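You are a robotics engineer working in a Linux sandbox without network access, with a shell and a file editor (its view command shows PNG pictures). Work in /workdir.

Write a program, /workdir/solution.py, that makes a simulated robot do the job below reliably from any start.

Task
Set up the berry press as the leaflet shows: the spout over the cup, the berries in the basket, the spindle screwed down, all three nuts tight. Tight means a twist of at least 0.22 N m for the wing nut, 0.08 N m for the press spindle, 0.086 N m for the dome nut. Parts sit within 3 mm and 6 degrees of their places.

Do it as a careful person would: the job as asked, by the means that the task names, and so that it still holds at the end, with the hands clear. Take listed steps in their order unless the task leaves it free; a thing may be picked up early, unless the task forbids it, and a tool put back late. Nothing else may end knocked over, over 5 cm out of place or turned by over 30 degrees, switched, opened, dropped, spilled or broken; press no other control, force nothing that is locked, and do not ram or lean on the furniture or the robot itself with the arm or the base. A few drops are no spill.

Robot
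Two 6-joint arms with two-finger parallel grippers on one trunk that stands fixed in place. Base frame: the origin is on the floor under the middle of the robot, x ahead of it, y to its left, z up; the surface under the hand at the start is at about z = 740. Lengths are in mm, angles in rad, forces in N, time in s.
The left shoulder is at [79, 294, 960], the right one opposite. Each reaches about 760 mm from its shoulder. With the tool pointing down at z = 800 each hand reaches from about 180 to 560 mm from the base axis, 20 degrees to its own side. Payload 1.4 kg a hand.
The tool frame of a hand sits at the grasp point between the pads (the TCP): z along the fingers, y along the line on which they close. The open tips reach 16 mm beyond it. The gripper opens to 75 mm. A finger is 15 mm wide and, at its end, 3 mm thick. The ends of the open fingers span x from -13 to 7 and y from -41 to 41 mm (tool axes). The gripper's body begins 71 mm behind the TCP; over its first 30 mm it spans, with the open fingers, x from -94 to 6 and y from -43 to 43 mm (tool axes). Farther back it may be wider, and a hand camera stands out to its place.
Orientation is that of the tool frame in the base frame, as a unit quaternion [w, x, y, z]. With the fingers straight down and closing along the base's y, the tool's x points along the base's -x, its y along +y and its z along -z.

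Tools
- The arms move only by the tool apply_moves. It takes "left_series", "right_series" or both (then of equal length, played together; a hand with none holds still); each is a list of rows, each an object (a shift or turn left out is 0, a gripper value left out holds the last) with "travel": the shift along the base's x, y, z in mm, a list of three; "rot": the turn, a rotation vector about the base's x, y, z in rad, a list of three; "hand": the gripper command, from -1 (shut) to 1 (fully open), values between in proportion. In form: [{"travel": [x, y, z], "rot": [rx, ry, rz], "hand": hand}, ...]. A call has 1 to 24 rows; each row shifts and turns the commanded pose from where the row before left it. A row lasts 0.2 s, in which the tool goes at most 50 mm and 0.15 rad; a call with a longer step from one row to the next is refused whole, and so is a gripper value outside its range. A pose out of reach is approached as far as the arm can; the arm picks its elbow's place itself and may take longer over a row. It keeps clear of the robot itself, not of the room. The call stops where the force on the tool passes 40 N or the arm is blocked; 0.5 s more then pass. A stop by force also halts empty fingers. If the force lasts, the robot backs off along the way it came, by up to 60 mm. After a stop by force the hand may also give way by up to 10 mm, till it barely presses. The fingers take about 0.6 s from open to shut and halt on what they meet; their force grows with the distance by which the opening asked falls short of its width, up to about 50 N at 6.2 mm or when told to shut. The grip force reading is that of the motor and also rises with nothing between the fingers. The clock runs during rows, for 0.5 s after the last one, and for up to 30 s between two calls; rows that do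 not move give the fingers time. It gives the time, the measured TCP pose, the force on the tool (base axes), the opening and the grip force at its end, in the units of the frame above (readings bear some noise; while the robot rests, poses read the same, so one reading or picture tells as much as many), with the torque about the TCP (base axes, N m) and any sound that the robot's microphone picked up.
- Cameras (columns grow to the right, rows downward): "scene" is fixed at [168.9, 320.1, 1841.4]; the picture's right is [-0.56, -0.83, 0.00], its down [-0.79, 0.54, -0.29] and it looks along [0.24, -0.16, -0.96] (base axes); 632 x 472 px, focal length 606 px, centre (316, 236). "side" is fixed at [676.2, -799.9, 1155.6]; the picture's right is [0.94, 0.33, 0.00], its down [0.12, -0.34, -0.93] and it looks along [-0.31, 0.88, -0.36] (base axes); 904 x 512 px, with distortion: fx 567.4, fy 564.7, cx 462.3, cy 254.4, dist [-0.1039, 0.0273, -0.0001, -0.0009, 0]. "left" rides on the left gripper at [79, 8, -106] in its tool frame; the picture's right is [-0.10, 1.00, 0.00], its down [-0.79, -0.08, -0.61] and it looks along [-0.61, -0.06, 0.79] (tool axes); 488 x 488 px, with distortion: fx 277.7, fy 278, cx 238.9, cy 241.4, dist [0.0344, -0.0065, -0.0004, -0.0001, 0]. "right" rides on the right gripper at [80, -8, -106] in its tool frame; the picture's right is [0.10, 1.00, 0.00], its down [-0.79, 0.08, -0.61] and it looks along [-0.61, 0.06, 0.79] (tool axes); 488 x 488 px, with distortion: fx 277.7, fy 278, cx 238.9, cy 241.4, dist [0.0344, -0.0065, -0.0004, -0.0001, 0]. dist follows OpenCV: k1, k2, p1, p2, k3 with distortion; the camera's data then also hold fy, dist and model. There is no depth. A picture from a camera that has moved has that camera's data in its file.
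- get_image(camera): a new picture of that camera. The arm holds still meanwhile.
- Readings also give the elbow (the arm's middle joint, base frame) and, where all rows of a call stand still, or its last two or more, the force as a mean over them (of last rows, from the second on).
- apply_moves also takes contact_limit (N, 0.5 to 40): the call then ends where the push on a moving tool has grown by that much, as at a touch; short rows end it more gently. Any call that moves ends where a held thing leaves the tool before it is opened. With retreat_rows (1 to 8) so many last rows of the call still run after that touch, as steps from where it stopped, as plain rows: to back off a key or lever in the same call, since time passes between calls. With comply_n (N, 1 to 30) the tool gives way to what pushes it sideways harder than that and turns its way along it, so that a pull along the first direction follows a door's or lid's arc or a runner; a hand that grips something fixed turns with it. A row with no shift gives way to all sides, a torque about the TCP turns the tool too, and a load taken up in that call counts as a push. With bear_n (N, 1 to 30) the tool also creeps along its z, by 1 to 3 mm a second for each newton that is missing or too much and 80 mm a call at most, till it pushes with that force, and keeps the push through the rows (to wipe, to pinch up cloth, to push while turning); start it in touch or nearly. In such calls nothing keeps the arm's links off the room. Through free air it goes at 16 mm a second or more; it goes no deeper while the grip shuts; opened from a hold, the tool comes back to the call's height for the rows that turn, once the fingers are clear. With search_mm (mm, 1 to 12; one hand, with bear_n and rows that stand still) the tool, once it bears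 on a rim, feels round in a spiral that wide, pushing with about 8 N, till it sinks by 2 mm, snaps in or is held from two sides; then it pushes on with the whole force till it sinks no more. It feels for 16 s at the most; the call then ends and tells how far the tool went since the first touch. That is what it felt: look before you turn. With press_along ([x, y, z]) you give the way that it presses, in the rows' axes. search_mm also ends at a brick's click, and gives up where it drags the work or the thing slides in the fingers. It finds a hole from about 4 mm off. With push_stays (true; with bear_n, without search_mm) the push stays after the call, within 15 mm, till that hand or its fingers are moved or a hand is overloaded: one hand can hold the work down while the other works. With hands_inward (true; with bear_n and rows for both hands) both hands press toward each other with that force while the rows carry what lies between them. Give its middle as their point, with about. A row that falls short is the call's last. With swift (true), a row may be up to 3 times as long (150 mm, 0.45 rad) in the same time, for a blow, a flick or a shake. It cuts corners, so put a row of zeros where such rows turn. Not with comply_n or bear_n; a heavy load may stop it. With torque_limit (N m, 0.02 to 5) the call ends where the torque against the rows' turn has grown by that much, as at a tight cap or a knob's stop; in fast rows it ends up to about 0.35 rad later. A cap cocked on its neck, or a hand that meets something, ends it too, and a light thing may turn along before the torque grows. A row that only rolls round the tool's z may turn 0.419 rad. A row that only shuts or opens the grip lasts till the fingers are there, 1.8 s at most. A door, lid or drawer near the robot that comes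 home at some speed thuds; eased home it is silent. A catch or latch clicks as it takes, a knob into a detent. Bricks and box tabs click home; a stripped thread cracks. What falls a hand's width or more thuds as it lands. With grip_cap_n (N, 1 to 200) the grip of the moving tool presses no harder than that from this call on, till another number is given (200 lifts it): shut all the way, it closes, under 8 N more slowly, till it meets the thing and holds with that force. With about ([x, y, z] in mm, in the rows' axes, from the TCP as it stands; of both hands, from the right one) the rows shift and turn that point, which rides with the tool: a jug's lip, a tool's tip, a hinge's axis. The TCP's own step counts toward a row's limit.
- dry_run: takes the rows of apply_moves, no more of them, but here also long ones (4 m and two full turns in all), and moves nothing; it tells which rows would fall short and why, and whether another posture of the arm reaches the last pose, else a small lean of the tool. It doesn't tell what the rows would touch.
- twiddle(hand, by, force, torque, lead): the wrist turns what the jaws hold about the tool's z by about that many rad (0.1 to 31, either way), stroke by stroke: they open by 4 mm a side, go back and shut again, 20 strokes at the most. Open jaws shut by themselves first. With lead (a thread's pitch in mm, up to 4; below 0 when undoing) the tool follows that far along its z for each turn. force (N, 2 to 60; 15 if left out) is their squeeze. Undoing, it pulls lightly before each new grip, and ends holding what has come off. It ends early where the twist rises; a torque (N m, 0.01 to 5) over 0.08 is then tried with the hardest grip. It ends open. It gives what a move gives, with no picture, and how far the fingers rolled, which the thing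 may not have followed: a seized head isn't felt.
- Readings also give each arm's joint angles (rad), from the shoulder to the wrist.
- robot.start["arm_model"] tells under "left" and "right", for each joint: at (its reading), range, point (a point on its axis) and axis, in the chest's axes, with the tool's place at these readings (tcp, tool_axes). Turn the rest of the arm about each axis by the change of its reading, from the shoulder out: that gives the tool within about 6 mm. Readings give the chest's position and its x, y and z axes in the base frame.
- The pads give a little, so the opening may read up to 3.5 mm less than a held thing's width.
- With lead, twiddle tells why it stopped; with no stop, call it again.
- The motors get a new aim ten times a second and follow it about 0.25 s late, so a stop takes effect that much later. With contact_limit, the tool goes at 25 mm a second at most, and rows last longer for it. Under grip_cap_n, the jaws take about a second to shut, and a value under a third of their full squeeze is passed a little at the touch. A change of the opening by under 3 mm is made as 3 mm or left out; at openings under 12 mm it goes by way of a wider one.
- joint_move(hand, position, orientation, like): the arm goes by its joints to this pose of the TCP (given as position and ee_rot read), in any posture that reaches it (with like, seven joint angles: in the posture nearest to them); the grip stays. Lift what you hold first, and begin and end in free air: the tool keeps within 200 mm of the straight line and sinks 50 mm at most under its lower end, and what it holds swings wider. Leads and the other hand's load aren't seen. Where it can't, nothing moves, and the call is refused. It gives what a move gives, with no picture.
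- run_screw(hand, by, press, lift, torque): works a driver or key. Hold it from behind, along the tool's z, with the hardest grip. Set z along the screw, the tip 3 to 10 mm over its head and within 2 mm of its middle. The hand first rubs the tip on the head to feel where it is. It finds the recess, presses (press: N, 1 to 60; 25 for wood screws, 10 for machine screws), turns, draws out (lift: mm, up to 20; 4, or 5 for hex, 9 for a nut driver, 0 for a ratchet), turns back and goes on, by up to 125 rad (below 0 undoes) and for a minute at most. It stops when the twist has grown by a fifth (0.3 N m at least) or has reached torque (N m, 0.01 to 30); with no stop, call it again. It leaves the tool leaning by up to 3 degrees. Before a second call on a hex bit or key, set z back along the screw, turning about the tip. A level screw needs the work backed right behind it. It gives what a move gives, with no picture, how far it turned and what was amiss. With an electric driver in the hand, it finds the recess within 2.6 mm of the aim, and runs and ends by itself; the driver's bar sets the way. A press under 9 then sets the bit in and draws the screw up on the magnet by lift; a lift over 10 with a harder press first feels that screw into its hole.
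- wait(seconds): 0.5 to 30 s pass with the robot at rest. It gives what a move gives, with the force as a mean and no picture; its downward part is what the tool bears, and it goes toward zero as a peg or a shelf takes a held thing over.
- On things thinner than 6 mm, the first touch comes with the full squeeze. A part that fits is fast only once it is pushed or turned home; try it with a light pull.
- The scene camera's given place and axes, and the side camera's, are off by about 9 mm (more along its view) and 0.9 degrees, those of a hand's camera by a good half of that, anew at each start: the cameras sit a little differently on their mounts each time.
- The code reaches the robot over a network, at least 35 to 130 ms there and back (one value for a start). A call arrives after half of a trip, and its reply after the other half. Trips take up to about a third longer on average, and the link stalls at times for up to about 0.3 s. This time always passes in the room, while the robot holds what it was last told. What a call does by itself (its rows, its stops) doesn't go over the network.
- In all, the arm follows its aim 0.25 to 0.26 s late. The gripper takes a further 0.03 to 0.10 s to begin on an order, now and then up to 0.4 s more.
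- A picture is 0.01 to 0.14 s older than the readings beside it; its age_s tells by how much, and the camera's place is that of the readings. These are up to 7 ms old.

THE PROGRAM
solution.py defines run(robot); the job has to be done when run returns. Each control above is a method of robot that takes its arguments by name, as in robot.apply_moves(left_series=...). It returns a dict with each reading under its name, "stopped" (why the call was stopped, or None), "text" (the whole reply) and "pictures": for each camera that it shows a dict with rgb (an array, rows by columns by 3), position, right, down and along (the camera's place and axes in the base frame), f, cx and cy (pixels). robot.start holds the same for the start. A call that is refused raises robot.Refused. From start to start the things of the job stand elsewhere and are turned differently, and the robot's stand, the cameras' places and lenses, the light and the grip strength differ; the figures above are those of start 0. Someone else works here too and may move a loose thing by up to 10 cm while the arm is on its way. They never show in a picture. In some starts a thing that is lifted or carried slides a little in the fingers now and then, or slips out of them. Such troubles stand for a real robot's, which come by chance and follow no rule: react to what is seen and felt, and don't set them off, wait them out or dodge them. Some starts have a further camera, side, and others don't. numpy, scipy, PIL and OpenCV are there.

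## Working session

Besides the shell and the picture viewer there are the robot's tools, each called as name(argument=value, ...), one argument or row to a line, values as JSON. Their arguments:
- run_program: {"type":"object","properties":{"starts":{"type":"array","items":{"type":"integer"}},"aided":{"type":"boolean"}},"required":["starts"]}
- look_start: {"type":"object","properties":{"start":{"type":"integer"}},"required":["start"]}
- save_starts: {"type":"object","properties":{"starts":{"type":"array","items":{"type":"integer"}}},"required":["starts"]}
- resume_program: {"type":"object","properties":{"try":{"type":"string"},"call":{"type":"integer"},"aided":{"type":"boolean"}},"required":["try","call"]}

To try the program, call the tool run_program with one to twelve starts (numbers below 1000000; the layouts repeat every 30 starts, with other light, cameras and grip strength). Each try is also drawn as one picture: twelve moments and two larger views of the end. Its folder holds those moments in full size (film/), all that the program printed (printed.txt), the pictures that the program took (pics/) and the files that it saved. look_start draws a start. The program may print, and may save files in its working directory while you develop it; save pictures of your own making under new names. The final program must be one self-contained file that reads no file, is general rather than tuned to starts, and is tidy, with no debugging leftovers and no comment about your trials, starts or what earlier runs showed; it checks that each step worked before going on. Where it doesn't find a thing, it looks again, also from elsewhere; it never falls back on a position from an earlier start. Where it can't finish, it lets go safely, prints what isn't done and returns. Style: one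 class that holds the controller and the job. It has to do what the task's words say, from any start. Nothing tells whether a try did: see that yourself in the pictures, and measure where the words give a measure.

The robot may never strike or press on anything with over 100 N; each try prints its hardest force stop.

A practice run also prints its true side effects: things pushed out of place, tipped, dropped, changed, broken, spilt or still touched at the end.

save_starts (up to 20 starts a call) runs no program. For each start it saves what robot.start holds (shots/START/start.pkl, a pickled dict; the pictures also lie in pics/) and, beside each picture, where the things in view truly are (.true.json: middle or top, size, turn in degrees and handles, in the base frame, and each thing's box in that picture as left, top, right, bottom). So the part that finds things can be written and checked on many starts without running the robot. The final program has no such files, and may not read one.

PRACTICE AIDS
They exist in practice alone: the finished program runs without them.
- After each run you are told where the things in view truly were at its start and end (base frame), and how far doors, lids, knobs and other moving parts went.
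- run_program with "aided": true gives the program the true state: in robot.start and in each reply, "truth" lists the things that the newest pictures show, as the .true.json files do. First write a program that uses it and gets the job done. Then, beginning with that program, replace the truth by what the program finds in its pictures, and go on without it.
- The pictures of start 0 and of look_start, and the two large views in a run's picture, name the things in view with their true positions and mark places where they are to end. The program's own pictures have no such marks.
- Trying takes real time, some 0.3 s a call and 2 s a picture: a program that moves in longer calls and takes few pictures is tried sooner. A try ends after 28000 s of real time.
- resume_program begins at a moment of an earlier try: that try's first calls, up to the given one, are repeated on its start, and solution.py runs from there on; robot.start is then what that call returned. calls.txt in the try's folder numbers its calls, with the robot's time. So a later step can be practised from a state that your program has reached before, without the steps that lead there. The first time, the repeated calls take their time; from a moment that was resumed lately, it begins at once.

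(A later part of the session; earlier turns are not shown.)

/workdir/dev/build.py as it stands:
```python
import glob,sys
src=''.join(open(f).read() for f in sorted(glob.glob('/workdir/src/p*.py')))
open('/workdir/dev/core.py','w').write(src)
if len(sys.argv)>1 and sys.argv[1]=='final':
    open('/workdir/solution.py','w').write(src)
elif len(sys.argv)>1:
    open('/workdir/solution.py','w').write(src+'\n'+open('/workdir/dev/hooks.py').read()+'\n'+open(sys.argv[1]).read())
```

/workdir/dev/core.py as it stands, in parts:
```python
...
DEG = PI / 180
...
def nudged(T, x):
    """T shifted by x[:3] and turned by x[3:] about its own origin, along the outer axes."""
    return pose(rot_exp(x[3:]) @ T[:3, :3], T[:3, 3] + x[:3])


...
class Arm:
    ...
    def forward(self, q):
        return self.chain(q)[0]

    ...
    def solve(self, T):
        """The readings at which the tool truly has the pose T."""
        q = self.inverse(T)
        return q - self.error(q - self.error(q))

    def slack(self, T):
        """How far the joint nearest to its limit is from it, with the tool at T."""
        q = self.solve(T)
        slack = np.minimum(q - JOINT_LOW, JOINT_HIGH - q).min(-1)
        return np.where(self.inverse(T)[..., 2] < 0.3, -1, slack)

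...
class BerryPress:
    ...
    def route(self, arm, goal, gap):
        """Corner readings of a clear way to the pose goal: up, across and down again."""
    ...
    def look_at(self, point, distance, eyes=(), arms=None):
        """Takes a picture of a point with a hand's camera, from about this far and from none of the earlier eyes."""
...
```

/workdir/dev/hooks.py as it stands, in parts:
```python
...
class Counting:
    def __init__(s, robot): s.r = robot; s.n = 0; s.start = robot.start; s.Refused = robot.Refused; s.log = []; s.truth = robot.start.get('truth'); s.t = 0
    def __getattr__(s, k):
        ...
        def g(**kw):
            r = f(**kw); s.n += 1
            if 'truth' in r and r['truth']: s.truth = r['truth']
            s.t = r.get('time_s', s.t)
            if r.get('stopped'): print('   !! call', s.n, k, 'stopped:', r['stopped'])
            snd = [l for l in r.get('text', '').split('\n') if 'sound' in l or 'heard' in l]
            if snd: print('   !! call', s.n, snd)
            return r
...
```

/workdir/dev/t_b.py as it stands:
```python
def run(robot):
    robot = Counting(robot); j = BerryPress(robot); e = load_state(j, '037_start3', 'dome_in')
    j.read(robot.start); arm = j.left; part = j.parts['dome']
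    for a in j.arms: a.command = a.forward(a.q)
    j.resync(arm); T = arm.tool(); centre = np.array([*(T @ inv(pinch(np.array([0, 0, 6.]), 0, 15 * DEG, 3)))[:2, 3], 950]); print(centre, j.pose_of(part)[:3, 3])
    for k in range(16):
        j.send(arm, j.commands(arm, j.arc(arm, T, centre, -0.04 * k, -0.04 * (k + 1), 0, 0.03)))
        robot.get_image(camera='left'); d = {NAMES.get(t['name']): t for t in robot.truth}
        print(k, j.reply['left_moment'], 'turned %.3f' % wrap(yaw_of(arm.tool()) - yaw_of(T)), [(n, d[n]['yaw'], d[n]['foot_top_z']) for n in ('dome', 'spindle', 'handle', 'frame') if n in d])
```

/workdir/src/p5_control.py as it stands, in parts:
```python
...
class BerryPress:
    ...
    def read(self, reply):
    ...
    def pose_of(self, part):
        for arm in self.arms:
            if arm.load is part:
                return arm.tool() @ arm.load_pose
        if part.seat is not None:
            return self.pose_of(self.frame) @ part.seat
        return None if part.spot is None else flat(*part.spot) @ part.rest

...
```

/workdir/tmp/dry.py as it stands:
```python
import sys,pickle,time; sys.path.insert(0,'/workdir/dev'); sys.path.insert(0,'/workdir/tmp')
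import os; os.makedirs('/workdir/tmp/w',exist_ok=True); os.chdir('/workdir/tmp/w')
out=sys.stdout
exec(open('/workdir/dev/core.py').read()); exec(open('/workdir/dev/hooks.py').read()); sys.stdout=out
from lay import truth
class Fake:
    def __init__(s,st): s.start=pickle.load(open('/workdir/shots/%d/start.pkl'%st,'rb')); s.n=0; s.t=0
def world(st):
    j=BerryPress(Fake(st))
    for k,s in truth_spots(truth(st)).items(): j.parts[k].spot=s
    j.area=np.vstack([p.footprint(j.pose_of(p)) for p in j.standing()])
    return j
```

run_program(
  starts=[1,2,8,22],
  aided=true,
)

```text
start 1: the program ran to its end; ended at 104 s after 59 calls; force stops 0; side effects: none; picture: runs/041_start1/film.png
truly, at the start (base frame, mm): berry press frame middle [388.0, 328.0, 830.0], turned -34.0 degrees; enamel juice cup middle [431.0, 530.0, 757.0], turned 21.0 degrees; spouted juice pan middle [210.0, 476.0, 750.0], turned -176.0 degrees; grooved drain disc middle [8.0, 528.0, 745.0], turned 61.0 degrees; perforated press basket middle [193.0, 705.0, 774.0], turned 21.0 degrees; muslin berry parcel middle [120.0, 571.0, 761.0], turned -9.0 degrees; pressing plate middle [346.0, 101.0, 756.0], turned -149.0 degrees; press yoke middle [684.0, 191.0, 750.0], turned -32.0 degrees; cross handle middle [599.0, 143.0, 745.0], turned -49.0 degrees; wing nut middle [787.0, 359.0, 750.0], turned 35.0 degrees; wing nut middle [477.0, 37.0, 750.0], turned -112.0 degrees; press spindle middle [630.0, 503.0, 751.0], turned 114.0 degrees; dome nut middle [616.0, -67.0, 750.0], turned -160.0 degrees; leaflet middle [430.0, 742.0, 873.0], turned -45.0 degrees; spindle holder middle [534.0, 237.0, 753.0], turned -45.0 degrees
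truly, at the end (base frame, mm): berry press frame middle [388.0, 328.0, 830.0], turned -34.0 degrees; enamel juice cup middle [431.0, 530.0, 757.0], turned 21.0 degrees; spouted juice pan middle [210.0, 476.0, 750.0], turned -176.0 degrees; grooved drain disc middle [8.0, 528.0, 745.0], turned 61.0 degrees; perforated press basket middle [193.0, 705.0, 774.0], turned 21.0 degrees; muslin berry parcel middle [120.0, 571.0, 761.0], turned -9.0 degrees; pressing plate middle [346.0, 101.0, 756.0], turned -149.0 degrees; press yoke middle [684.0, 191.0, 750.0], turned -32.0 degrees; cross handle middle [599.0, 143.0, 745.0], turned -49.0 degrees; wing nut middle [787.0, 359.0, 750.0], turned 35.0 degrees; wing nut middle [477.0, 37.0, 750.0], turned -112.0 degrees; press spindle middle [630.0, 503.0, 751.0], turned 114.0 degrees; dome nut middle [616.0, -67.0, 750.0], turned -160.0 degrees; leaflet middle [430.0, 742.0, 873.0], turned -45.0 degrees

start 2: the program ran to its end; ended at 111 s after 62 calls; force stops 0; side effects: none; picture: runs/041_start2/film.png
truly, at the start (base frame, mm): berry press frame middle [371.0, 111.0, 830.0], turned -101.0 degrees; enamel juice cup middle [205.0, 83.0, 757.0], turned -124.0 degrees; spouted juice pan middle [458.0, 321.0, 750.0], turned -63.0 degrees; grooved drain disc middle [383.0, 641.0, 745.0], turned -137.0 degrees; perforated press basket middle [435.0, 497.0, 774.0], turned 37.0 degrees; muslin berry parcel middle [291.0, 440.0, 761.0], turned -57.0 degrees; pressing plate middle [260.0, -339.0, 756.0], turned -51.0 degrees; press yoke middle [563.0, -130.0, 750.0], turned 172.0 degrees; cross handle middle [387.0, -325.0, 745.0], turned 87.0 degrees; wing nut middle [353.0, -132.0, 750.0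], turned -68.0 degrees; wing nut middle [255.0, -107.0, 750.0], turned 120.0 degrees; press spindle middle [304.0, -206.0, 751.0], turned -58.0 degrees; dome nut middle [539.0, 5.0, 750.0], turned 69.0 degrees; spindle holder middle [395.0, -60.0, 753.0], turned -90.0 degrees; leaflet middle [675.0, 249.0, 873.0], turned -91.0 degrees
truly, at the end (base frame, mm): berry press frame middle [371.0, 111.0, 830.0], turned -101.0 degrees; enamel juice cup middle [205.0, 83.0, 757.0], turned -124.0 degrees; spouted juice pan middle [458.0, 321.0, 750.0], turned -63.0 degrees; grooved drain disc middle [383.0, 641.0, 745.0], turned -137.0 degrees; perforated press basket middle [435.0, 497.0, 774.0], turned 37.0 degrees; muslin berry parcel middle [291.0, 440.0, 761.0], turned -57.0 degrees; pressing plate middle [260.0, -339.0, 756.0], turned -51.0 degrees; press yoke middle [563.0, -130.0, 750.0], turned 172.0 degrees; cross handle middle [387.0, -325.0, 745.0], turned 87.0 degrees; wing nut middle [353.0, -132.0, 750.0], turned -68.0 degrees; wing nut middle [255.0, -107.0, 750.0], turned 120.0 degrees; press spindle middle [304.0, -206.0, 751.0], turned -58.0 degrees; dome nut middle [539.0, 5.0, 750.0], turned 69.0 degrees; spindle holder middle [395.0, -60.0, 753.0], turned -90.0 degrees; leaflet middle [675.0, 249.0, 873.0], turned -91.0 degrees

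start 8: the program ran to its end; ended at 116 s after 62 calls; force stops 0; side effects: none; picture: runs/041_start8/film.png
truly, at the start (base frame, mm): berry press frame middle [475.0, 14.0, 830.0], turned 23.0 degrees; enamel juice cup middle [382.0, 490.0, 757.0], turned 131.0 degrees; spouted juice pan middle [545.0, 244.0, 750.0], turned 7.0 degrees; grooved drain disc middle [421.0, 352.0, 745.0], turned -113.0 degrees; perforated press basket middle [664.0, 281.0, 774.0], turned 107.0 degrees; muslin berry parcel middle [544.0, 444.0, 761.0], turned -114.0 degrees; pressing plate middle [440.0, -248.0, 756.0], turned 106.0 degrees; press yoke middle [760.0, -146.0, 750.0], turned -12.0 degrees; cross handle middle [544.0, -427.0, 745.0], turned -89.0 degrees; wing nut middle [631.0, -299.0, 750.0], turned 3.0 degrees; wing nut middle [476.0, -309.0, 750.0], turned -179.0 degrees; press spindle middle [681.0, 39.0, 751.0], turned -27.0 degrees; dome nut middle [345.0, -275.0, 750.0], turned -15.0 degrees; spindle holder middle [545.0, -160.0, 753.0], turned -90.0 degrees
truly, at the end (base frame, mm): berry press frame middle [475.0, 14.0, 830.0], turned 23.0 degrees; enamel juice cup middle [382.0, 490.0, 757.0], turned 131.0 degrees; spouted juice pan middle [545.0, 244.0, 750.0], turned 7.0 degrees; grooved drain disc middle [421.0, 352.0, 745.0], turned -113.0 degrees; perforated press basket middle [664.0, 281.0, 774.0], turned 107.0 degrees; muslin berry parcel middle [544.0, 444.0, 761.0], turned -114.0 degrees; pressing plate middle [440.0, -248.0, 756.0], turned 106.0 degrees; press yoke middle [760.0, -146.0, 750.0], turned -12.0 degrees; cross handle middle [544.0, -427.0, 745.0], turned -89.0 degrees; wing nut middle [631.0, -299.0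, 750.0], turned 3.0 degrees; wing nut middle [476.0, -309.0, 750.0], turned -179.0 degrees; press spindle middle [681.0, 39.0, 751.0], turned -27.0 degrees; dome nut middle [345.0, -275.0, 750.0], turned -15.0 degrees; spindle holder middle [545.0, -160.0, 753.0], turned -90.0 degrees

start 22: the program ran to its end; ended at 92 s after 53 calls; force stops 0; side effects: none; picture: runs/041_start22/film.png
truly, at the start (base frame, mm): berry press frame middle [617.0, -70.0, 830.0], turned -88.0 degrees; enamel juice cup middle [376.0, -58.0, 757.0], turned -147.0 degrees; spouted juice pan middle [419.0, 98.0, 750.0], turned -91.0 degrees; grooved drain disc middle [372.0, 215.0, 745.0], turned -110.0 degrees; perforated press basket middle [586.0, 161.0, 774.0], turned -3.0 degrees; muslin berry parcel middle [565.0, 334.0, 761.0], turned -116.0 degrees; pressing plate middle [446.0, -427.0, 756.0], turned -97.0 degrees; press yoke middle [727.0, -371.0, 750.0], turned 161.0 degrees; cross handle middle [555.0, -358.0, 745.0], turned 151.0 degrees; wing nut middle [481.0, -509.0, 750.0], turned -13.0 degrees; wing nut middle [463.0, -317.0, 750.0], turned 6.0 degrees; press spindle middle [361.0, -384.0, 751.0], turned 65.0 degrees; dome nut middle [429.0, -202.0, 750.0], turned 90.0 degrees
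truly, at the end (base frame, mm): berry press frame middle [617.0, -70.0, 830.0], turned -88.0 degrees; enamel juice cup middle [362.0, -129.0, 757.0], turned -148.0 degrees; spouted juice pan middle [419.0, 98.0, 750.0], turned -91.0 degrees; grooved drain disc middle [372.0, 215.0, 745.0], turned -110.0 degrees; perforated press basket middle [586.0, 161.0, 774.0], turned -3.0 degrees; muslin berry parcel middle [565.0, 334.0, 761.0], turned -116.0 degrees; pressing plate middle [446.0, -427.0, 756.0], turned -97.0 degrees; press yoke middle [727.0, -371.0, 750.0], turned 161.0 degrees; cross handle middle [555.0, -358.0, 745.0], turned 151.0 degrees; wing nut middle [481.0, -509.0, 750.0], turned -13.0 degrees; wing nut middle [463.0, -317.0, 750.0], turned 6.0 degrees; press spindle middle [361.0, -384.0, 751.0], turned 65.0 degrees; dome nut middle [429.0, -202.0, 750.0], turned 90.0 degrees; spindle holder middle [545.0, -260.0, 753.0], turned -90.0 degrees
```

```bash
cd /workdir; for s in 1 2 8 22; do grep -v '   see' runs/041_start$s/out.txt; done; python3 - <<'E'
import pickle,cv2,numpy as np
d=pickle.load(open('runs/041_start8/survey.pkl','rb'))['views']
ims=[cv2.rotate(v['rgb'][:,:,::-1],cv2.ROTATE_180) for v in d if v['kind'] in('sweep','close')][:12]
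cv2.imwrite('tmp/a.jpg',np.vstack([np.hstack(ims[i:i+4]) for i in range(0,12,4)]),[1,90])
E
```

```text
unseen []
mount 0.915901031713898 [ 1.94 -4.22  3.28 -0.7   0.1  -0.18]
mount 0.9535086438381347 [-0.13 -0.89 -0.24 -0.05 -0.16 -0.4 ]
table [472.35 407.29] 0.7853981633974483 [array([198.2, 464.7, 995. ]), array([ 198.2, -464.7,  995. ])]
[ 0.28 -0.57  0.62  2.22  1.32 -0.5   0.62  0.12  0.11 -0.25] [394.78 356.47  -0.6 ]
[ 0.54  0.11  0.29  3.07  2.29 -2.77  0.67  0.04  0.13 -0.16] [394.98 352.75  -0.6 ]
view -170 -420 left [428.8  103.33 971.76] 58.4
view 130 -420 left [542.71 243.27 853.69] 61.3
view 130 -140 left [420.9  358.58 973.79] 64.2
view -170 -140 left [ 326.3   223.19 1055.24] 68.0
view -170 140 left [ 133.94  334.28 1055.78] 70.8
no lookout 130 140
view -20 420 left [ 126.95  563.35 1055.26] 74.1
view -200 420 left [  47.44  434.14 1055.88] 76.5
CRASH Traceback (most recent call last):
  File "solution.py", line 1800, in run
    arm, view = j.look_at(j.pose_of(p)[:3, 3], 200)
                ~~~~~~~~~^^^^^^^^^^^^^^^^^^^^^^^^^^
  File "solution.py", line 1617, in look_at
    self.travel(arm, T, 75)
    ~~~~~~~~~~~^^^^^^^^^^^^
  File "solution.py", line 1028, in travel
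    corners = self.route(arm, goal, max(gap or 0, arm.gap))
  File "solution.py", line 1010, in route
    raise Trouble("no clear way for the %s arm" % arm.name)
<run_path>.Trouble: no clear way for the right arm

unseen []
mount 0.9425190287492126 [-0.07 -5.32 -0.42 -0.15  0.09  0.31]
mount 0.9658998053296699 [  3.99  -4.61 -10.44  -0.18   0.66   0.19]
table [472.  98.] 0.0 [array([198.2, 464.7, 995. ]), array([ 268.61, -352.01,  995.  ])]
[-0.27 -0.71  0.38 -0.44 -0.74 -0.28  0.59  0.07  0.06 -0.18] [405.48 104.81  -1.76]
[ 1.14 -0.51 -0.06 -0.36  3.65 -0.44  0.64  0.01  0.14 -0.05] [404.44 101.45  -1.77]
view -170 -420 right [ 172.65 -310.87 1056.17] 47.5
view 130 -420 right [ 409.03 -314.47 1026.35] 50.7
view 130 -140 left [392.99  89.4  976.3 ] 60.8
view -170 -140 left [ 227.12   63.99 1055.75] 63.9
view -170 140 left [ 175.64  269.71 1054.86] 67.0
no lookout 130 140
view -20 420 left [ 337.8   454.07 1054.64] 71.0
view -200 420 left [ 181.41  424.52 1055.88] 73.7
unseen ['leaflet']
mount 0.9525966647308042 [-1.32  1.45  0.89  0.09  0.22 -0.15]
mount 0.9549742005707349 [1.36 1.61 8.16 0.58 0.35 0.15]
table [640.   8.] 0.0 [array([198.2, 464.7, 995. ]), array([ 229.42, -432.37,  995.  ])]
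[-0.2  -0.53  0.36  0.58  0.57 -0.91  0.44  0.08 -0.09 -0.19] [459.57  48.01   0.39]
[-0.61 -0.53  0.4   0.51 -1.66  1.75  0.42  0.12  0.04 -0.18] [459.04  47.24   0.4 ]
view -170 -420 right [ 344.71 -377.39 1055.24] 49.8
view 130 -420 right [ 483.84 -366.31  919.29] 52.6
view 130 -140 right [ 486.8  -198.02  917.21] 55.4
view -170 -140 right [ 349.1  -181.39 1054.3 ] 58.4
view -170 140 left [ 347.47  192.6  1058.34] 66.0
no lookout 130 140
view -20 420 left [ 432.71  388.03 1021.96] 69.3
view -200 420 left [ 316.64  386.47 1054.5 ] 72.4
unseen ['holder', 'leaflet']
mount 0.8824456298874855 [-3.22  0.55  7.25 -0.61 -0.36  0.56]
mount 0.9627457249106173 [ 5.35  2.74 -0.78 -0.07  0.07  0.19]
table [622. -76.] 0.0 [array([253.24, 394.25, 995.  ]), array([ 198.2, -464.7,  995. ])]
[ 0.25 -0.52  0.15 -0.12  1.34  1.95  0.46  0.04  0.   -0.25] [649.71 -70.76  -1.55]
[-1.68 -0.29  0.35  3.48 -0.9   4.1   0.57  0.05  0.08 -0.34] [643.37 -79.96  -1.57]
view -170 -420 right [ 335.45 -437.29 1054.29] 50.7
view 130 -420 right [ 471.51 -416.88  918.99] 53.5
view 130 -140 right [ 462.88 -248.87  916.51] 56.3
view -170 -140 right [ 324.88 -241.99 1053.44] 59.0
view -170 140 left [ 340.11  130.7  1054.74] 66.1
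no lookout 130 140
view -20 420 left [ 409.43  329.26 1020.83] 69.1
view -200 420 left [ 292.24  328.08 1055.09] 71.6
CRASH Traceback (most recent call last):
  File "solution.py", line 1800, in run
    arm, view = j.look_at(j.pose_of(p)[:3, 3], 200)
                ~~~~~~~~~^^^^^^^^^^^^^^^^^^^^^^^^^^
  File "solution.py", line 1617, in look_at
    self.travel(arm, T, 75)
    ~~~~~~~~~~~^^^^^^^^^^^^
  File "solution.py", line 1037, in travel
    raise Trouble("the %s arm fell short" % arm.name)
<run_path>.Trouble: the right arm fell short
```

View /workdir/tmp/a.jpg

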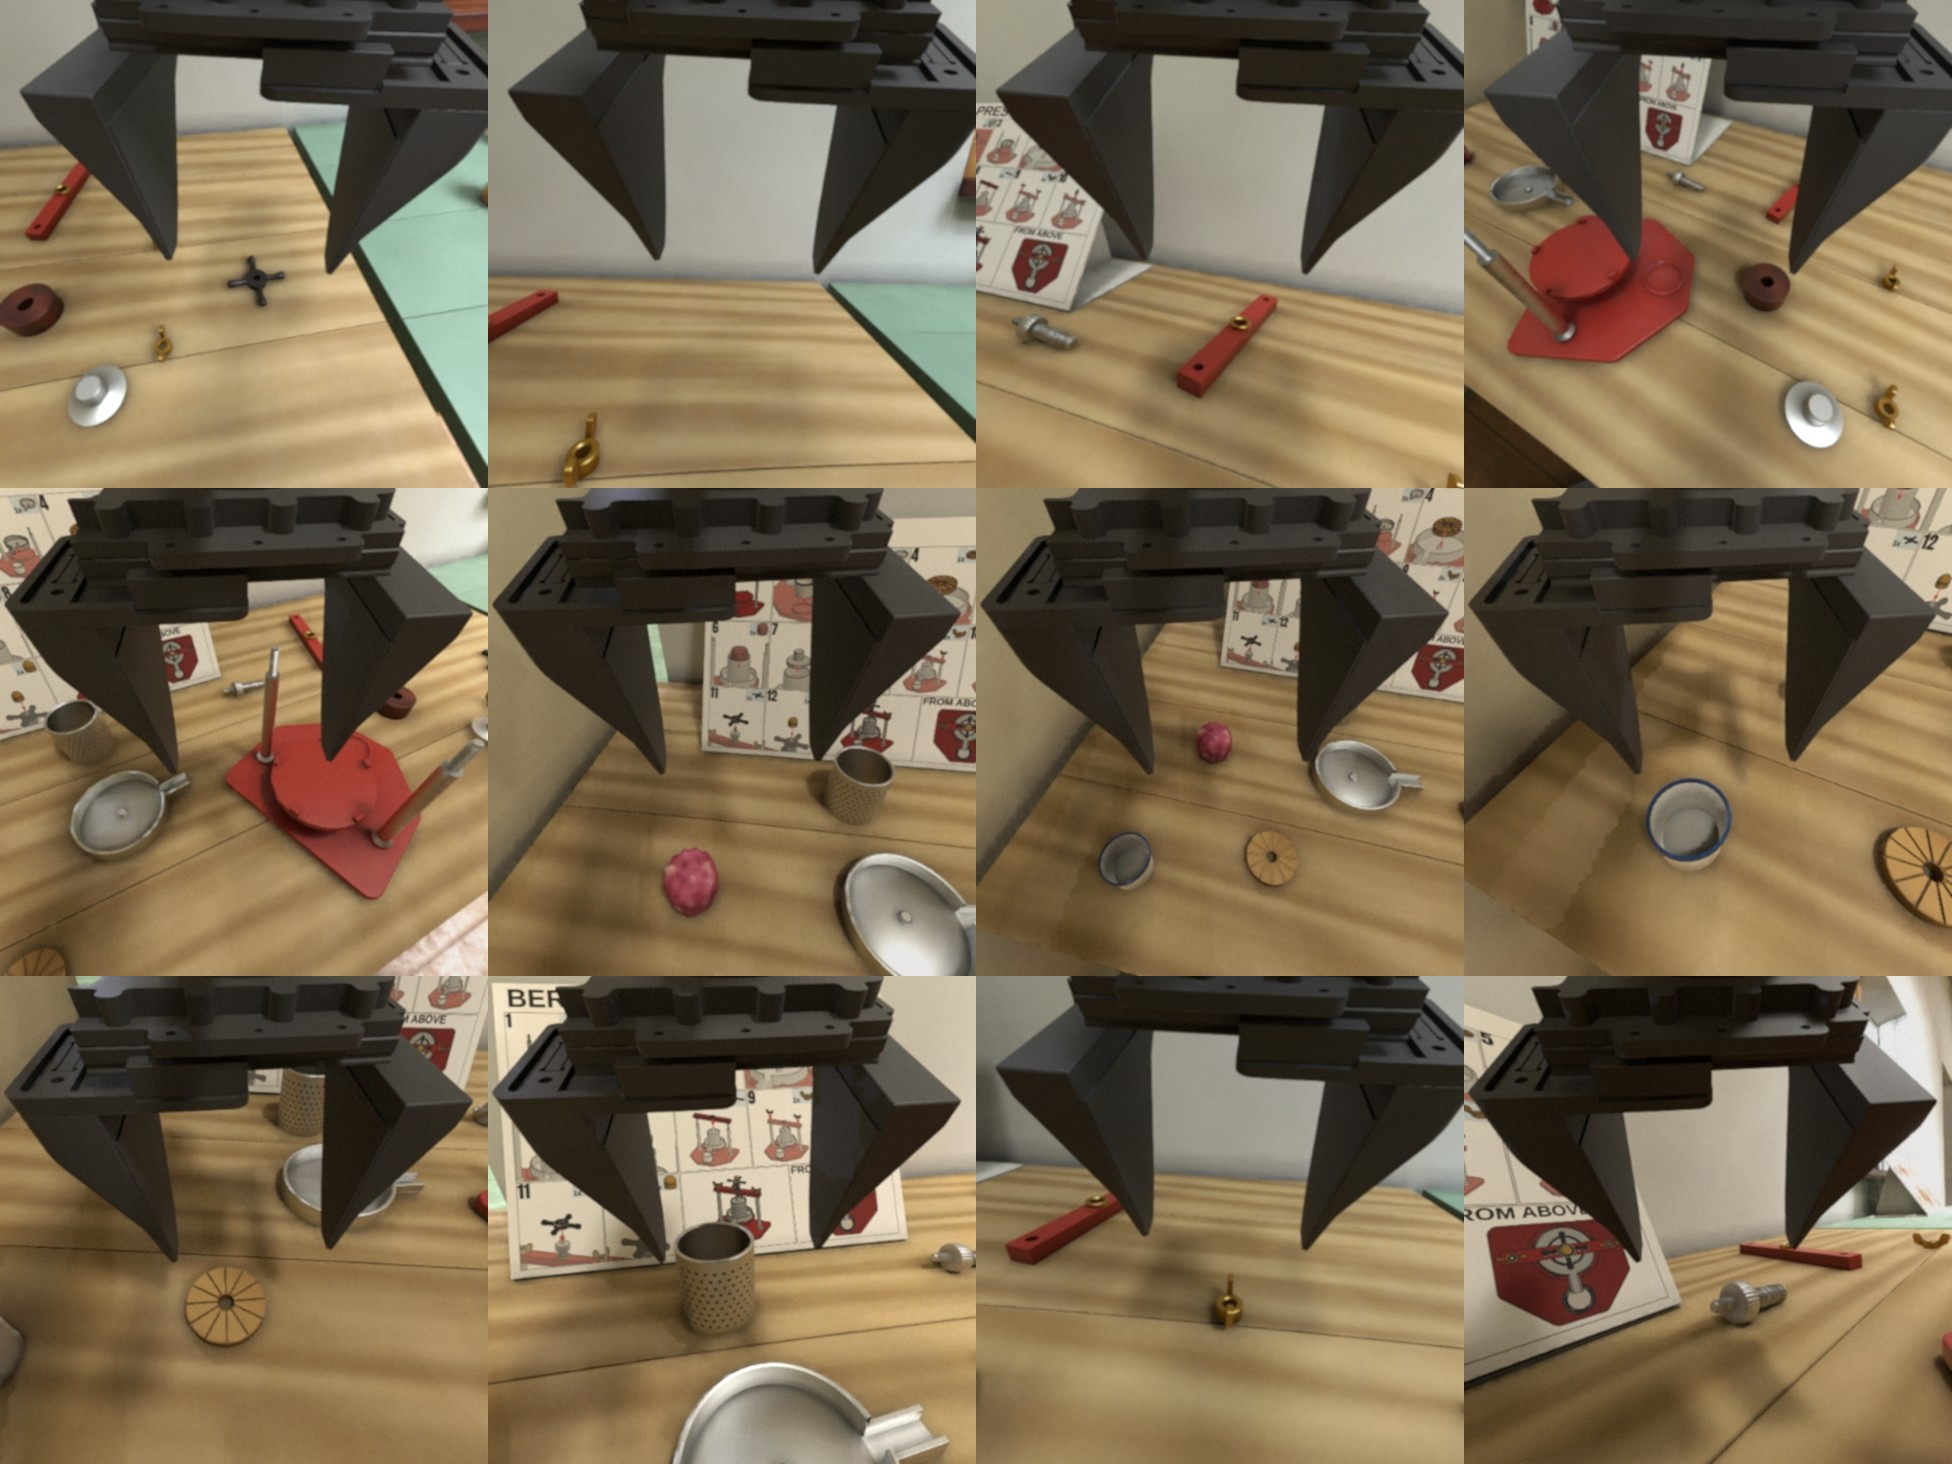

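```bash
cd /workdir && tail -4 runs/041_start22/calls.txt | cut -c1-1500; ls runs/041_start22; cat > tmp/t2.py <<'E'
exec(open('/workdir/tmp/dry.py').read())
d=pickle.load(open('/workdir/runs/041_start22/survey.pkl','rb'))
j=world(22)
for k,s in d['spots'].items(): j.parts[k].spot=s
for v in d['views'][-5:]: print(v['kind'],v['arm'],v['tool'][:3,3],v['q'][1])
j.right.q=d['views'][-1]['q'][1]; j.left.q=d['views'][-1]['q'][0]
def tv(arm,T,gap=None):
    print(arm.name,T[:3,3],arm.solve(T),arm.slack(T)); c=j.route(arm,T,75); print(c); print(np.array([arm.forward(q)[:3,3] for q in c]))
j.travel=tv; j.look=lambda a:None; j.make_way=lambda a:None
for n in ('wing 1','spindle','dome'): j.look_at(j.pose_of(j.parts[n])[:3,3],200)
E
python3 tmp/t2.py
```

```text
50 82.8 s get_image
51 86.8 s apply_moves
52 91.0 s apply_moves
53 91.8 s joint_move
calls.txt
film
film.png
fits
out.txt
ov
pics
printed.txt
solution.py
survey.pkl
sweep left [507.9  329.32 942.98] [-0.87 -0.12  1.87  1.31  1.58 -0.01]
sweep left [372.27 329.26 958.39] [-0.87 -0.12  1.87  1.31  1.58 -0.01]
close left [364.7  -64.47 831.2 ] [-0.87 -0.12  1.88  1.31  1.58 -0.01]
close left [370.28 213.65 828.48] [-0.87 -0.13  1.88  1.31  1.58 -0.01]
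close left [532.6  161.13 868.34] [-0.87 -0.13  1.88  1.31  1.58 -0.01]
right [ 495.47 -509.64  821.79] [-0.45  1.2   0.56  1.33  1.57  0.02] 0.20016656096572638
[[-0.87 -0.13  1.88  1.31  1.58 -0.01]
 [-0.45  0.86  0.52  1.44  1.57  0.02]
 [-0.45  0.92  0.51  1.45  1.57  0.02]
 [-0.45  1.02  0.45  1.48  1.57  0.02]
 [-0.45  0.94  0.72  1.29  1.57  0.02]
 [-0.45  1.06  0.62  1.34  1.57  0.02]
 [-0.45  1.23  0.41  1.45  1.57  0.02]
 [-0.45  1.2   0.56  1.33  1.57  0.02]]
[[ 196.72 -466.07  993.99]
 [ 495.16 -509.49  997.81]
 [ 495.42 -509.62  967.94]
 [ 495.71 -509.76  938.09]
 [ 495.99 -509.89  908.06]
 [ 496.29 -510.04  878.21]
 [ 496.62 -510.2   848.38]
 [ 496.83 -510.3   826.94]]
right [ 332.46 -364.58  828.29] [-0.24  0.32  2.07  0.71  1.57  0.02] 0.8265263236961655
[[-0.87 -0.13  1.88  1.31  1.58 -0.01]
 [-0.24  0.16  1.59  1.35  1.57  0.02]
 [-0.24  0.16  1.71  1.23  1.57  0.02]
 [-0.24  0.17  1.81  1.12  1.57  0.02]
 [-0.24  0.2   1.9   1.    1.57  0.02]
 [-0.24  0.24  1.98  0.88  1.57  0.02]
 [-0.24  0.29  2.04  0.77  1.57  0.02]
 [-0.24  0.32  2.07  0.71  1.57  0.02]]
[[ 196.72 -466.07  993.99]
 [ 332.27 -364.53  994.73]
 [ 332.44 -364.57  964.74]
 [ 332.61 -364.61  934.74]
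 [ 332.79 -364.66  904.76]
 [ 332.97 -364.7   874.78]
 [ 333.15 -364.74  844.8 ]
 [ 333.25 -364.77  829.89]]
right [ 433.43 -187.7   821.79] [0.29 0.7  1.49 0.9  1.57 0.02] 0.6315184487380867
[[-0.87 -0.13  1.88  1.31  1.58 -0.01]
 [ 0.29  0.56  1.02  1.44  1.57  0.02]
 [ 0.29  0.62  1.06  1.42  1.57  0.02]
 [ 0.29  0.61  1.19  1.3   1.57  0.02]
 [ 0.29  0.62  1.3   1.18  1.57  0.02]
 [ 0.29  0.64  1.38  1.07  1.57  0.02]
 [ 0.29  0.67  1.45  0.97  1.57  0.02]
 [ 0.29  0.7   1.49  0.9   1.57  0.02]]
[[ 196.72 -466.07  993.99]
 [ 433.15 -187.78  996.32]
 [ 433.39 -187.71  966.43]
 [ 433.64 -187.63  936.43]
 [ 433.89 -187.56  906.43]
 [ 434.14 -187.48  876.45]
 [ 434.4  -187.41  846.47]
 [ 434.58 -187.35  825.06]]
```

```bash
cd /workdir && tail -12 runs/041_start22/calls.txt; cat runs/041_start22/printed.txt | head; ls runs/041_start22/film
```

```text
42 71.6 s apply_moves
43 71.6 s get_image
44 75.8 s apply_moves
45 76.6 s joint_move
46 76.7 s get_image
47 79.9 s apply_moves
48 79.9 s get_image
49 82.7 s apply_moves
50 82.8 s get_image
51 86.8 s apply_moves
52 91.0 s apply_moves
53 91.8 s joint_move
00_0s.png
01_8s.png
02_14s.png
03_19s.png
04_26s.png
05_39s.png
06_46s.png
07_56s.png
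08_63s.png
09_76s.png
10_83s.png
11_92s.png
```

View /workdir/runs/041_start22/film.png

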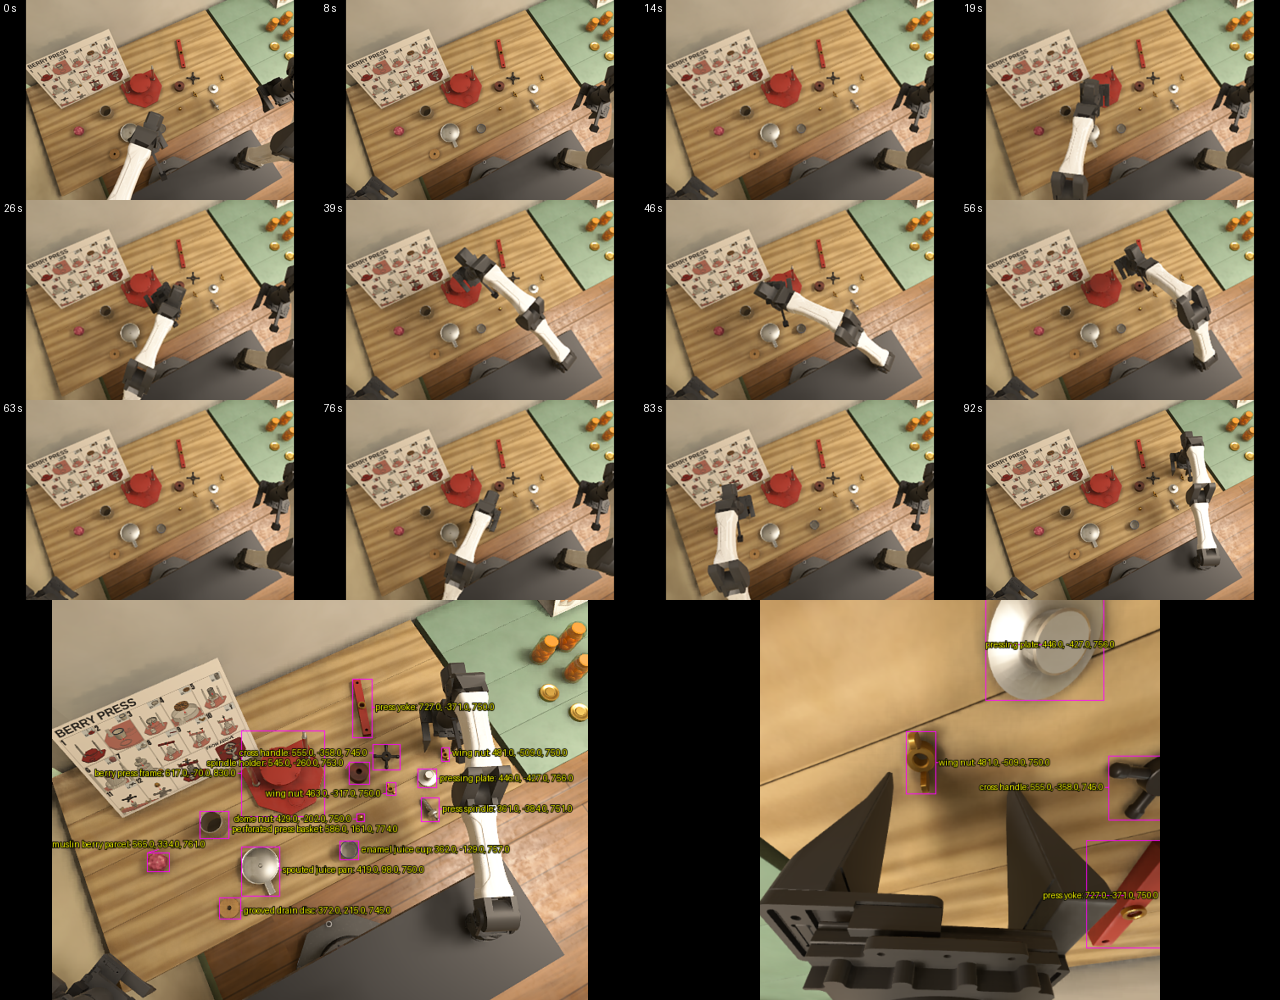

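```bash
cd /workdir && python3 - <<'E'
p='dev/hooks.py'; s=open(p).read()
s=s.replace('''            s.t = r.get('time_s', s.t)
''','''            s.t = r.get('time_s', s.t)
            with open('calls.pkl', 'ab') as fh: pickle.dump((s.n, k, kw, {a: b for a, b in r.items() if a != 'pictures'}), fh)
''')
open(p,'w').write(s)
open('dev/t_b.py','w').write('''
def run(robot):
    robot = Counting(robot); j = BerryPress.__new__(BerryPress)
    st = pickle.load(open('/workdir/shots/22/start.pkl','rb')); robot.start = dict(robot.start, pictures=st['pictures']); j.__init__(robot)
    d = pickle.load(open('/workdir/runs/041_start22/survey.pkl','rb'))
    for k,s in d['spots'].items(): j.parts[k].spot=s
    j.right.errors = np.array([-1.68,-0.29,0.35,3.48,-0.9,4.1,0.57,0.05,0.08,-0.34])*DEG
    j.right.mount = nudged(j.right.mount, np.array([5.35,2.74,-0.78,0,0,0]))
    send = j.send
    def s2(arm, commands, gaps=None, **o):
        print(np.array(commands)); r = send(arm, commands, gaps, **o); print('->', arm.q, robot.t, j.reply['text'][:900]); return r
    j.send = s2
    try: j.look_at(j.pose_of(j.parts['wing 1'])[:3,3],200)
    except Exception: print(traceback.format_exc())
''')
E
python3 dev/build.py dev/t_b.py
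```

```text
(no output)
```

resume_program(
  try="041_start22",
  call=51,
  aided=true,
)

```text
start 22: the program ran to its end; ended at 94 s after 2 calls; force stops 0; side effects: none; picture: runs/042_start22/film.png
truly, at the start (base frame, mm): berry press frame middle [617.0, -70.0, 830.0], turned -88.0 degrees; enamel juice cup middle [376.0, -58.0, 757.0], turned -147.0 degrees; spouted juice pan middle [419.0, 98.0, 750.0], turned -91.0 degrees; grooved drain disc middle [372.0, 215.0, 745.0], turned -110.0 degrees; perforated press basket middle [586.0, 161.0, 774.0], turned -3.0 degrees; muslin berry parcel middle [565.0, 334.0, 761.0], turned -116.0 degrees; pressing plate middle [446.0, -427.0, 756.0], turned -97.0 degrees; press yoke middle [727.0, -371.0, 750.0], turned 161.0 degrees; cross handle middle [555.0, -358.0, 745.0], turned 151.0 degrees; wing nut middle [481.0, -509.0, 750.0], turned -13.0 degrees; wing nut middle [463.0, -317.0, 750.0], turned 6.0 degrees; press spindle middle [361.0, -384.0, 751.0], turned 65.0 degrees; dome nut middle [429.0, -202.0, 750.0], turned 90.0 degrees
truly, at the end (base frame, mm): berry press frame middle [617.0, -70.0, 830.0], turned -88.0 degrees; enamel juice cup middle [362.0, -129.0, 757.0], turned -148.0 degrees; spouted juice pan middle [419.0, 98.0, 750.0], turned -91.0 degrees; grooved drain disc middle [372.0, 215.0, 745.0], turned -110.0 degrees; perforated press basket middle [586.0, 161.0, 774.0], turned -3.0 degrees; muslin berry parcel middle [565.0, 334.0, 761.0], turned -116.0 degrees; pressing plate middle [446.0, -427.0, 756.0], turned -97.0 degrees; press yoke middle [727.0, -371.0, 750.0], turned 161.0 degrees; cross handle middle [555.0, -358.0, 745.0], turned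 151.0 degrees; wing nut middle [481.0, -509.0, 750.0], turned -13.0 degrees; wing nut middle [463.0, -317.0, 750.0], turned 6.0 degrees; press spindle middle [361.0, -384.0, 751.0], turned 65.0 degrees; dome nut middle [429.0, -202.0, 750.0], turned 90.0 degrees; spindle holder middle [545.0, -260.0, 753.0], turned -90.0 degrees
```

```bash
cd /workdir && cat runs/042*/out.txt
```

```text
[[-0.82 -0.08  1.81  1.24  1.59 -0.08]
 [-0.79 -0.    1.71  1.23  1.59 -0.07]
 [-0.73  0.11  1.57  1.23  1.59 -0.07]
 [-0.68  0.23  1.42  1.22  1.59 -0.07]
 [-0.62  0.34  1.27  1.22  1.58 -0.07]
 [-0.57  0.46  1.12  1.21  1.58 -0.06]
 [-0.51  0.57  0.97  1.21  1.58 -0.06]
 [-0.46  0.69  0.82  1.2   1.58 -0.06]
 [-0.42  0.79  0.72  1.22  1.58 -0.06]
 [-0.42  0.9   0.69  1.24  1.58 -0.06]
 [-0.42  1.03  0.6   1.29  1.58 -0.06]
 [-0.42  1.14  0.51  1.33  1.58 -0.06]
 [-0.42  1.08  0.67  1.2   1.58 -0.06]
 [-0.42  1.2   0.53  1.28  1.58 -0.06]
 [-0.42  1.21  0.52  1.29  1.58 -0.06]
 [-0.42  1.26  0.44  1.33  1.58 -0.06]
 [-0.42  1.29  0.4   1.35  1.58 -0.06]
 [-0.42  1.3   0.38  1.36  1.58 -0.06]]
-> [-0.43  1.22  0.5   1.28  1.58 -0.05] 93.5 time_s: 93.5
left_position: [252.7, 395.7, 995.0]
left_ee_rot: [0.046, -0.215, 0.976, -0.002]
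left_contact_force: [0.6, -0.5, 0.4]
left_moment: [0.04, 0.02, 0.02]
left_finger_gap: 75.1
left_grasp_force: 0.0
left_joint angles: [-0.473, -0.127, 0.0, 1.874, 1.307, 1.545, -0.038]
left_elbow: [48.0, 294.1, 1222.0]
right_position: [521.6, -514.7, 827.3]
right_ee_rot: [0.066, 0.187, 0.98, -0.021]
right_contact_force: [-8.2, 2.5, -0.5]
right_moment: [-0.05, -0.12, 0.03]
right_finger_gap: 75.1
right_grasp_force: 0.0
right_joint angles: [-0.428, 1.222, 0.0, 0.504, 1.276, 1.58, -0.052]
right_elbow: [304.1, -411.1, 1050.1]
right joints allow a turn about the tool's z of: [2.094, -1.92]
chest position: [-0.2, -0.0, 960.0]
chest axes: [[1.0, 0.0, 0.0], [0.0, 1.0, 0.0], [0.0, 0.0, 1.0]]
```

```bash
cd /workdir && cat > solution.py <<'E'
def run(robot):
    open('out.txt','w').write(robot.start['text'])
E
```

```text
(no output)
```

resume_program(
  try="041_start22",
  call=52,
  aided=true,
)

```text
start 22: the program ran to its end; ended at 91 s after 0 calls; force stops 0; side effects: none; picture: runs/043_start22/film.png
truly, at the start (base frame, mm): berry press frame middle [617.0, -70.0, 830.0], turned -88.0 degrees; enamel juice cup middle [376.0, -58.0, 757.0], turned -147.0 degrees; spouted juice pan middle [419.0, 98.0, 750.0], turned -91.0 degrees; grooved drain disc middle [372.0, 215.0, 745.0], turned -110.0 degrees; perforated press basket middle [586.0, 161.0, 774.0], turned -3.0 degrees; muslin berry parcel middle [565.0, 334.0, 761.0], turned -116.0 degrees; pressing plate middle [446.0, -427.0, 756.0], turned -97.0 degrees; press yoke middle [727.0, -371.0, 750.0], turned 161.0 degrees; cross handle middle [555.0, -358.0, 745.0], turned 151.0 degrees; wing nut middle [481.0, -509.0, 750.0], turned -13.0 degrees; wing nut middle [463.0,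 -317.0, 750.0], turned 6.0 degrees; press spindle middle [361.0, -384.0, 751.0], turned 65.0 degrees; dome nut middle [429.0, -202.0, 750.0], turned 90.0 degrees
truly, at the end (base frame, mm): berry press frame middle [617.0, -70.0, 830.0], turned -88.0 degrees; enamel juice cup middle [362.0, -129.0, 757.0], turned -148.0 degrees; spouted juice pan middle [419.0, 98.0, 750.0], turned -91.0 degrees; grooved drain disc middle [372.0, 215.0, 745.0], turned -110.0 degrees; perforated press basket middle [586.0, 161.0, 774.0], turned -3.0 degrees; muslin berry parcel middle [565.0, 334.0, 761.0], turned -116.0 degrees; pressing plate middle [446.0, -427.0, 756.0], turned -97.0 degrees; press yoke middle [727.0, -371.0, 750.0], turned 161.0 degrees; cross handle middle [555.0, -358.0, 745.0], turned 151.0 degrees; wing nut middle [481.0, -509.0, 750.0], turned -13.0 degrees; wing nut middle [463.0, -317.0, 750.0], turned 6.0 degrees; press spindle middle [361.0, -384.0, 751.0], turned 65.0 degrees; dome nut middle [429.0, -202.0, 750.0], turned 90.0 degrees; spindle holder middle [545.0, -260.0, 753.0], turned -90.0 degrees
```

```bash
cd /workdir && cat runs/043*/out.txt | cut -c1-400
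```

```text
time_s: 91.0
left_position: [252.8, 395.7, 995.1]
left_ee_rot: [0.046, -0.215, 0.976, -0.002]
left_contact_force: [1.8, 0.1, 0.4]
left_moment: [-0.01, 0.03, 0.04]
left_finger_gap: 75.1
left_grasp_force: 0.0
left_joint angles: [-0.473, -0.127, 0.0, 1.873, 1.307, 1.545, -0.038]
left_elbow: [48.0, 294.1, 1222.0]
right_position: [543.5, -524.7, 834.3]
right_ee_rot: [0.112, 0.182, 0.976, -0.033]
right_contact_force: [-6.0, 3.7, -0.3]
right_moment: [-0.17, -0.43, 0.03]
right_finger_gap: 75.1
right_grasp_force: 0.0
right_joint angles: [-0.428, 1.25, 0.0, 0.421, 1.237, 1.581, -0.059]
right_elbow: [306.1, -411.8, 1043.0]
right joints allow a turn about the tool's z of: [2.094, -1.92]
chest position: [-0.2, -0.0, 960.0]
chest axes: [[1.0, 0.0, 0.0], [0.0, 1.0, 0.0], [0.0, 0.0, 1.0]]
```

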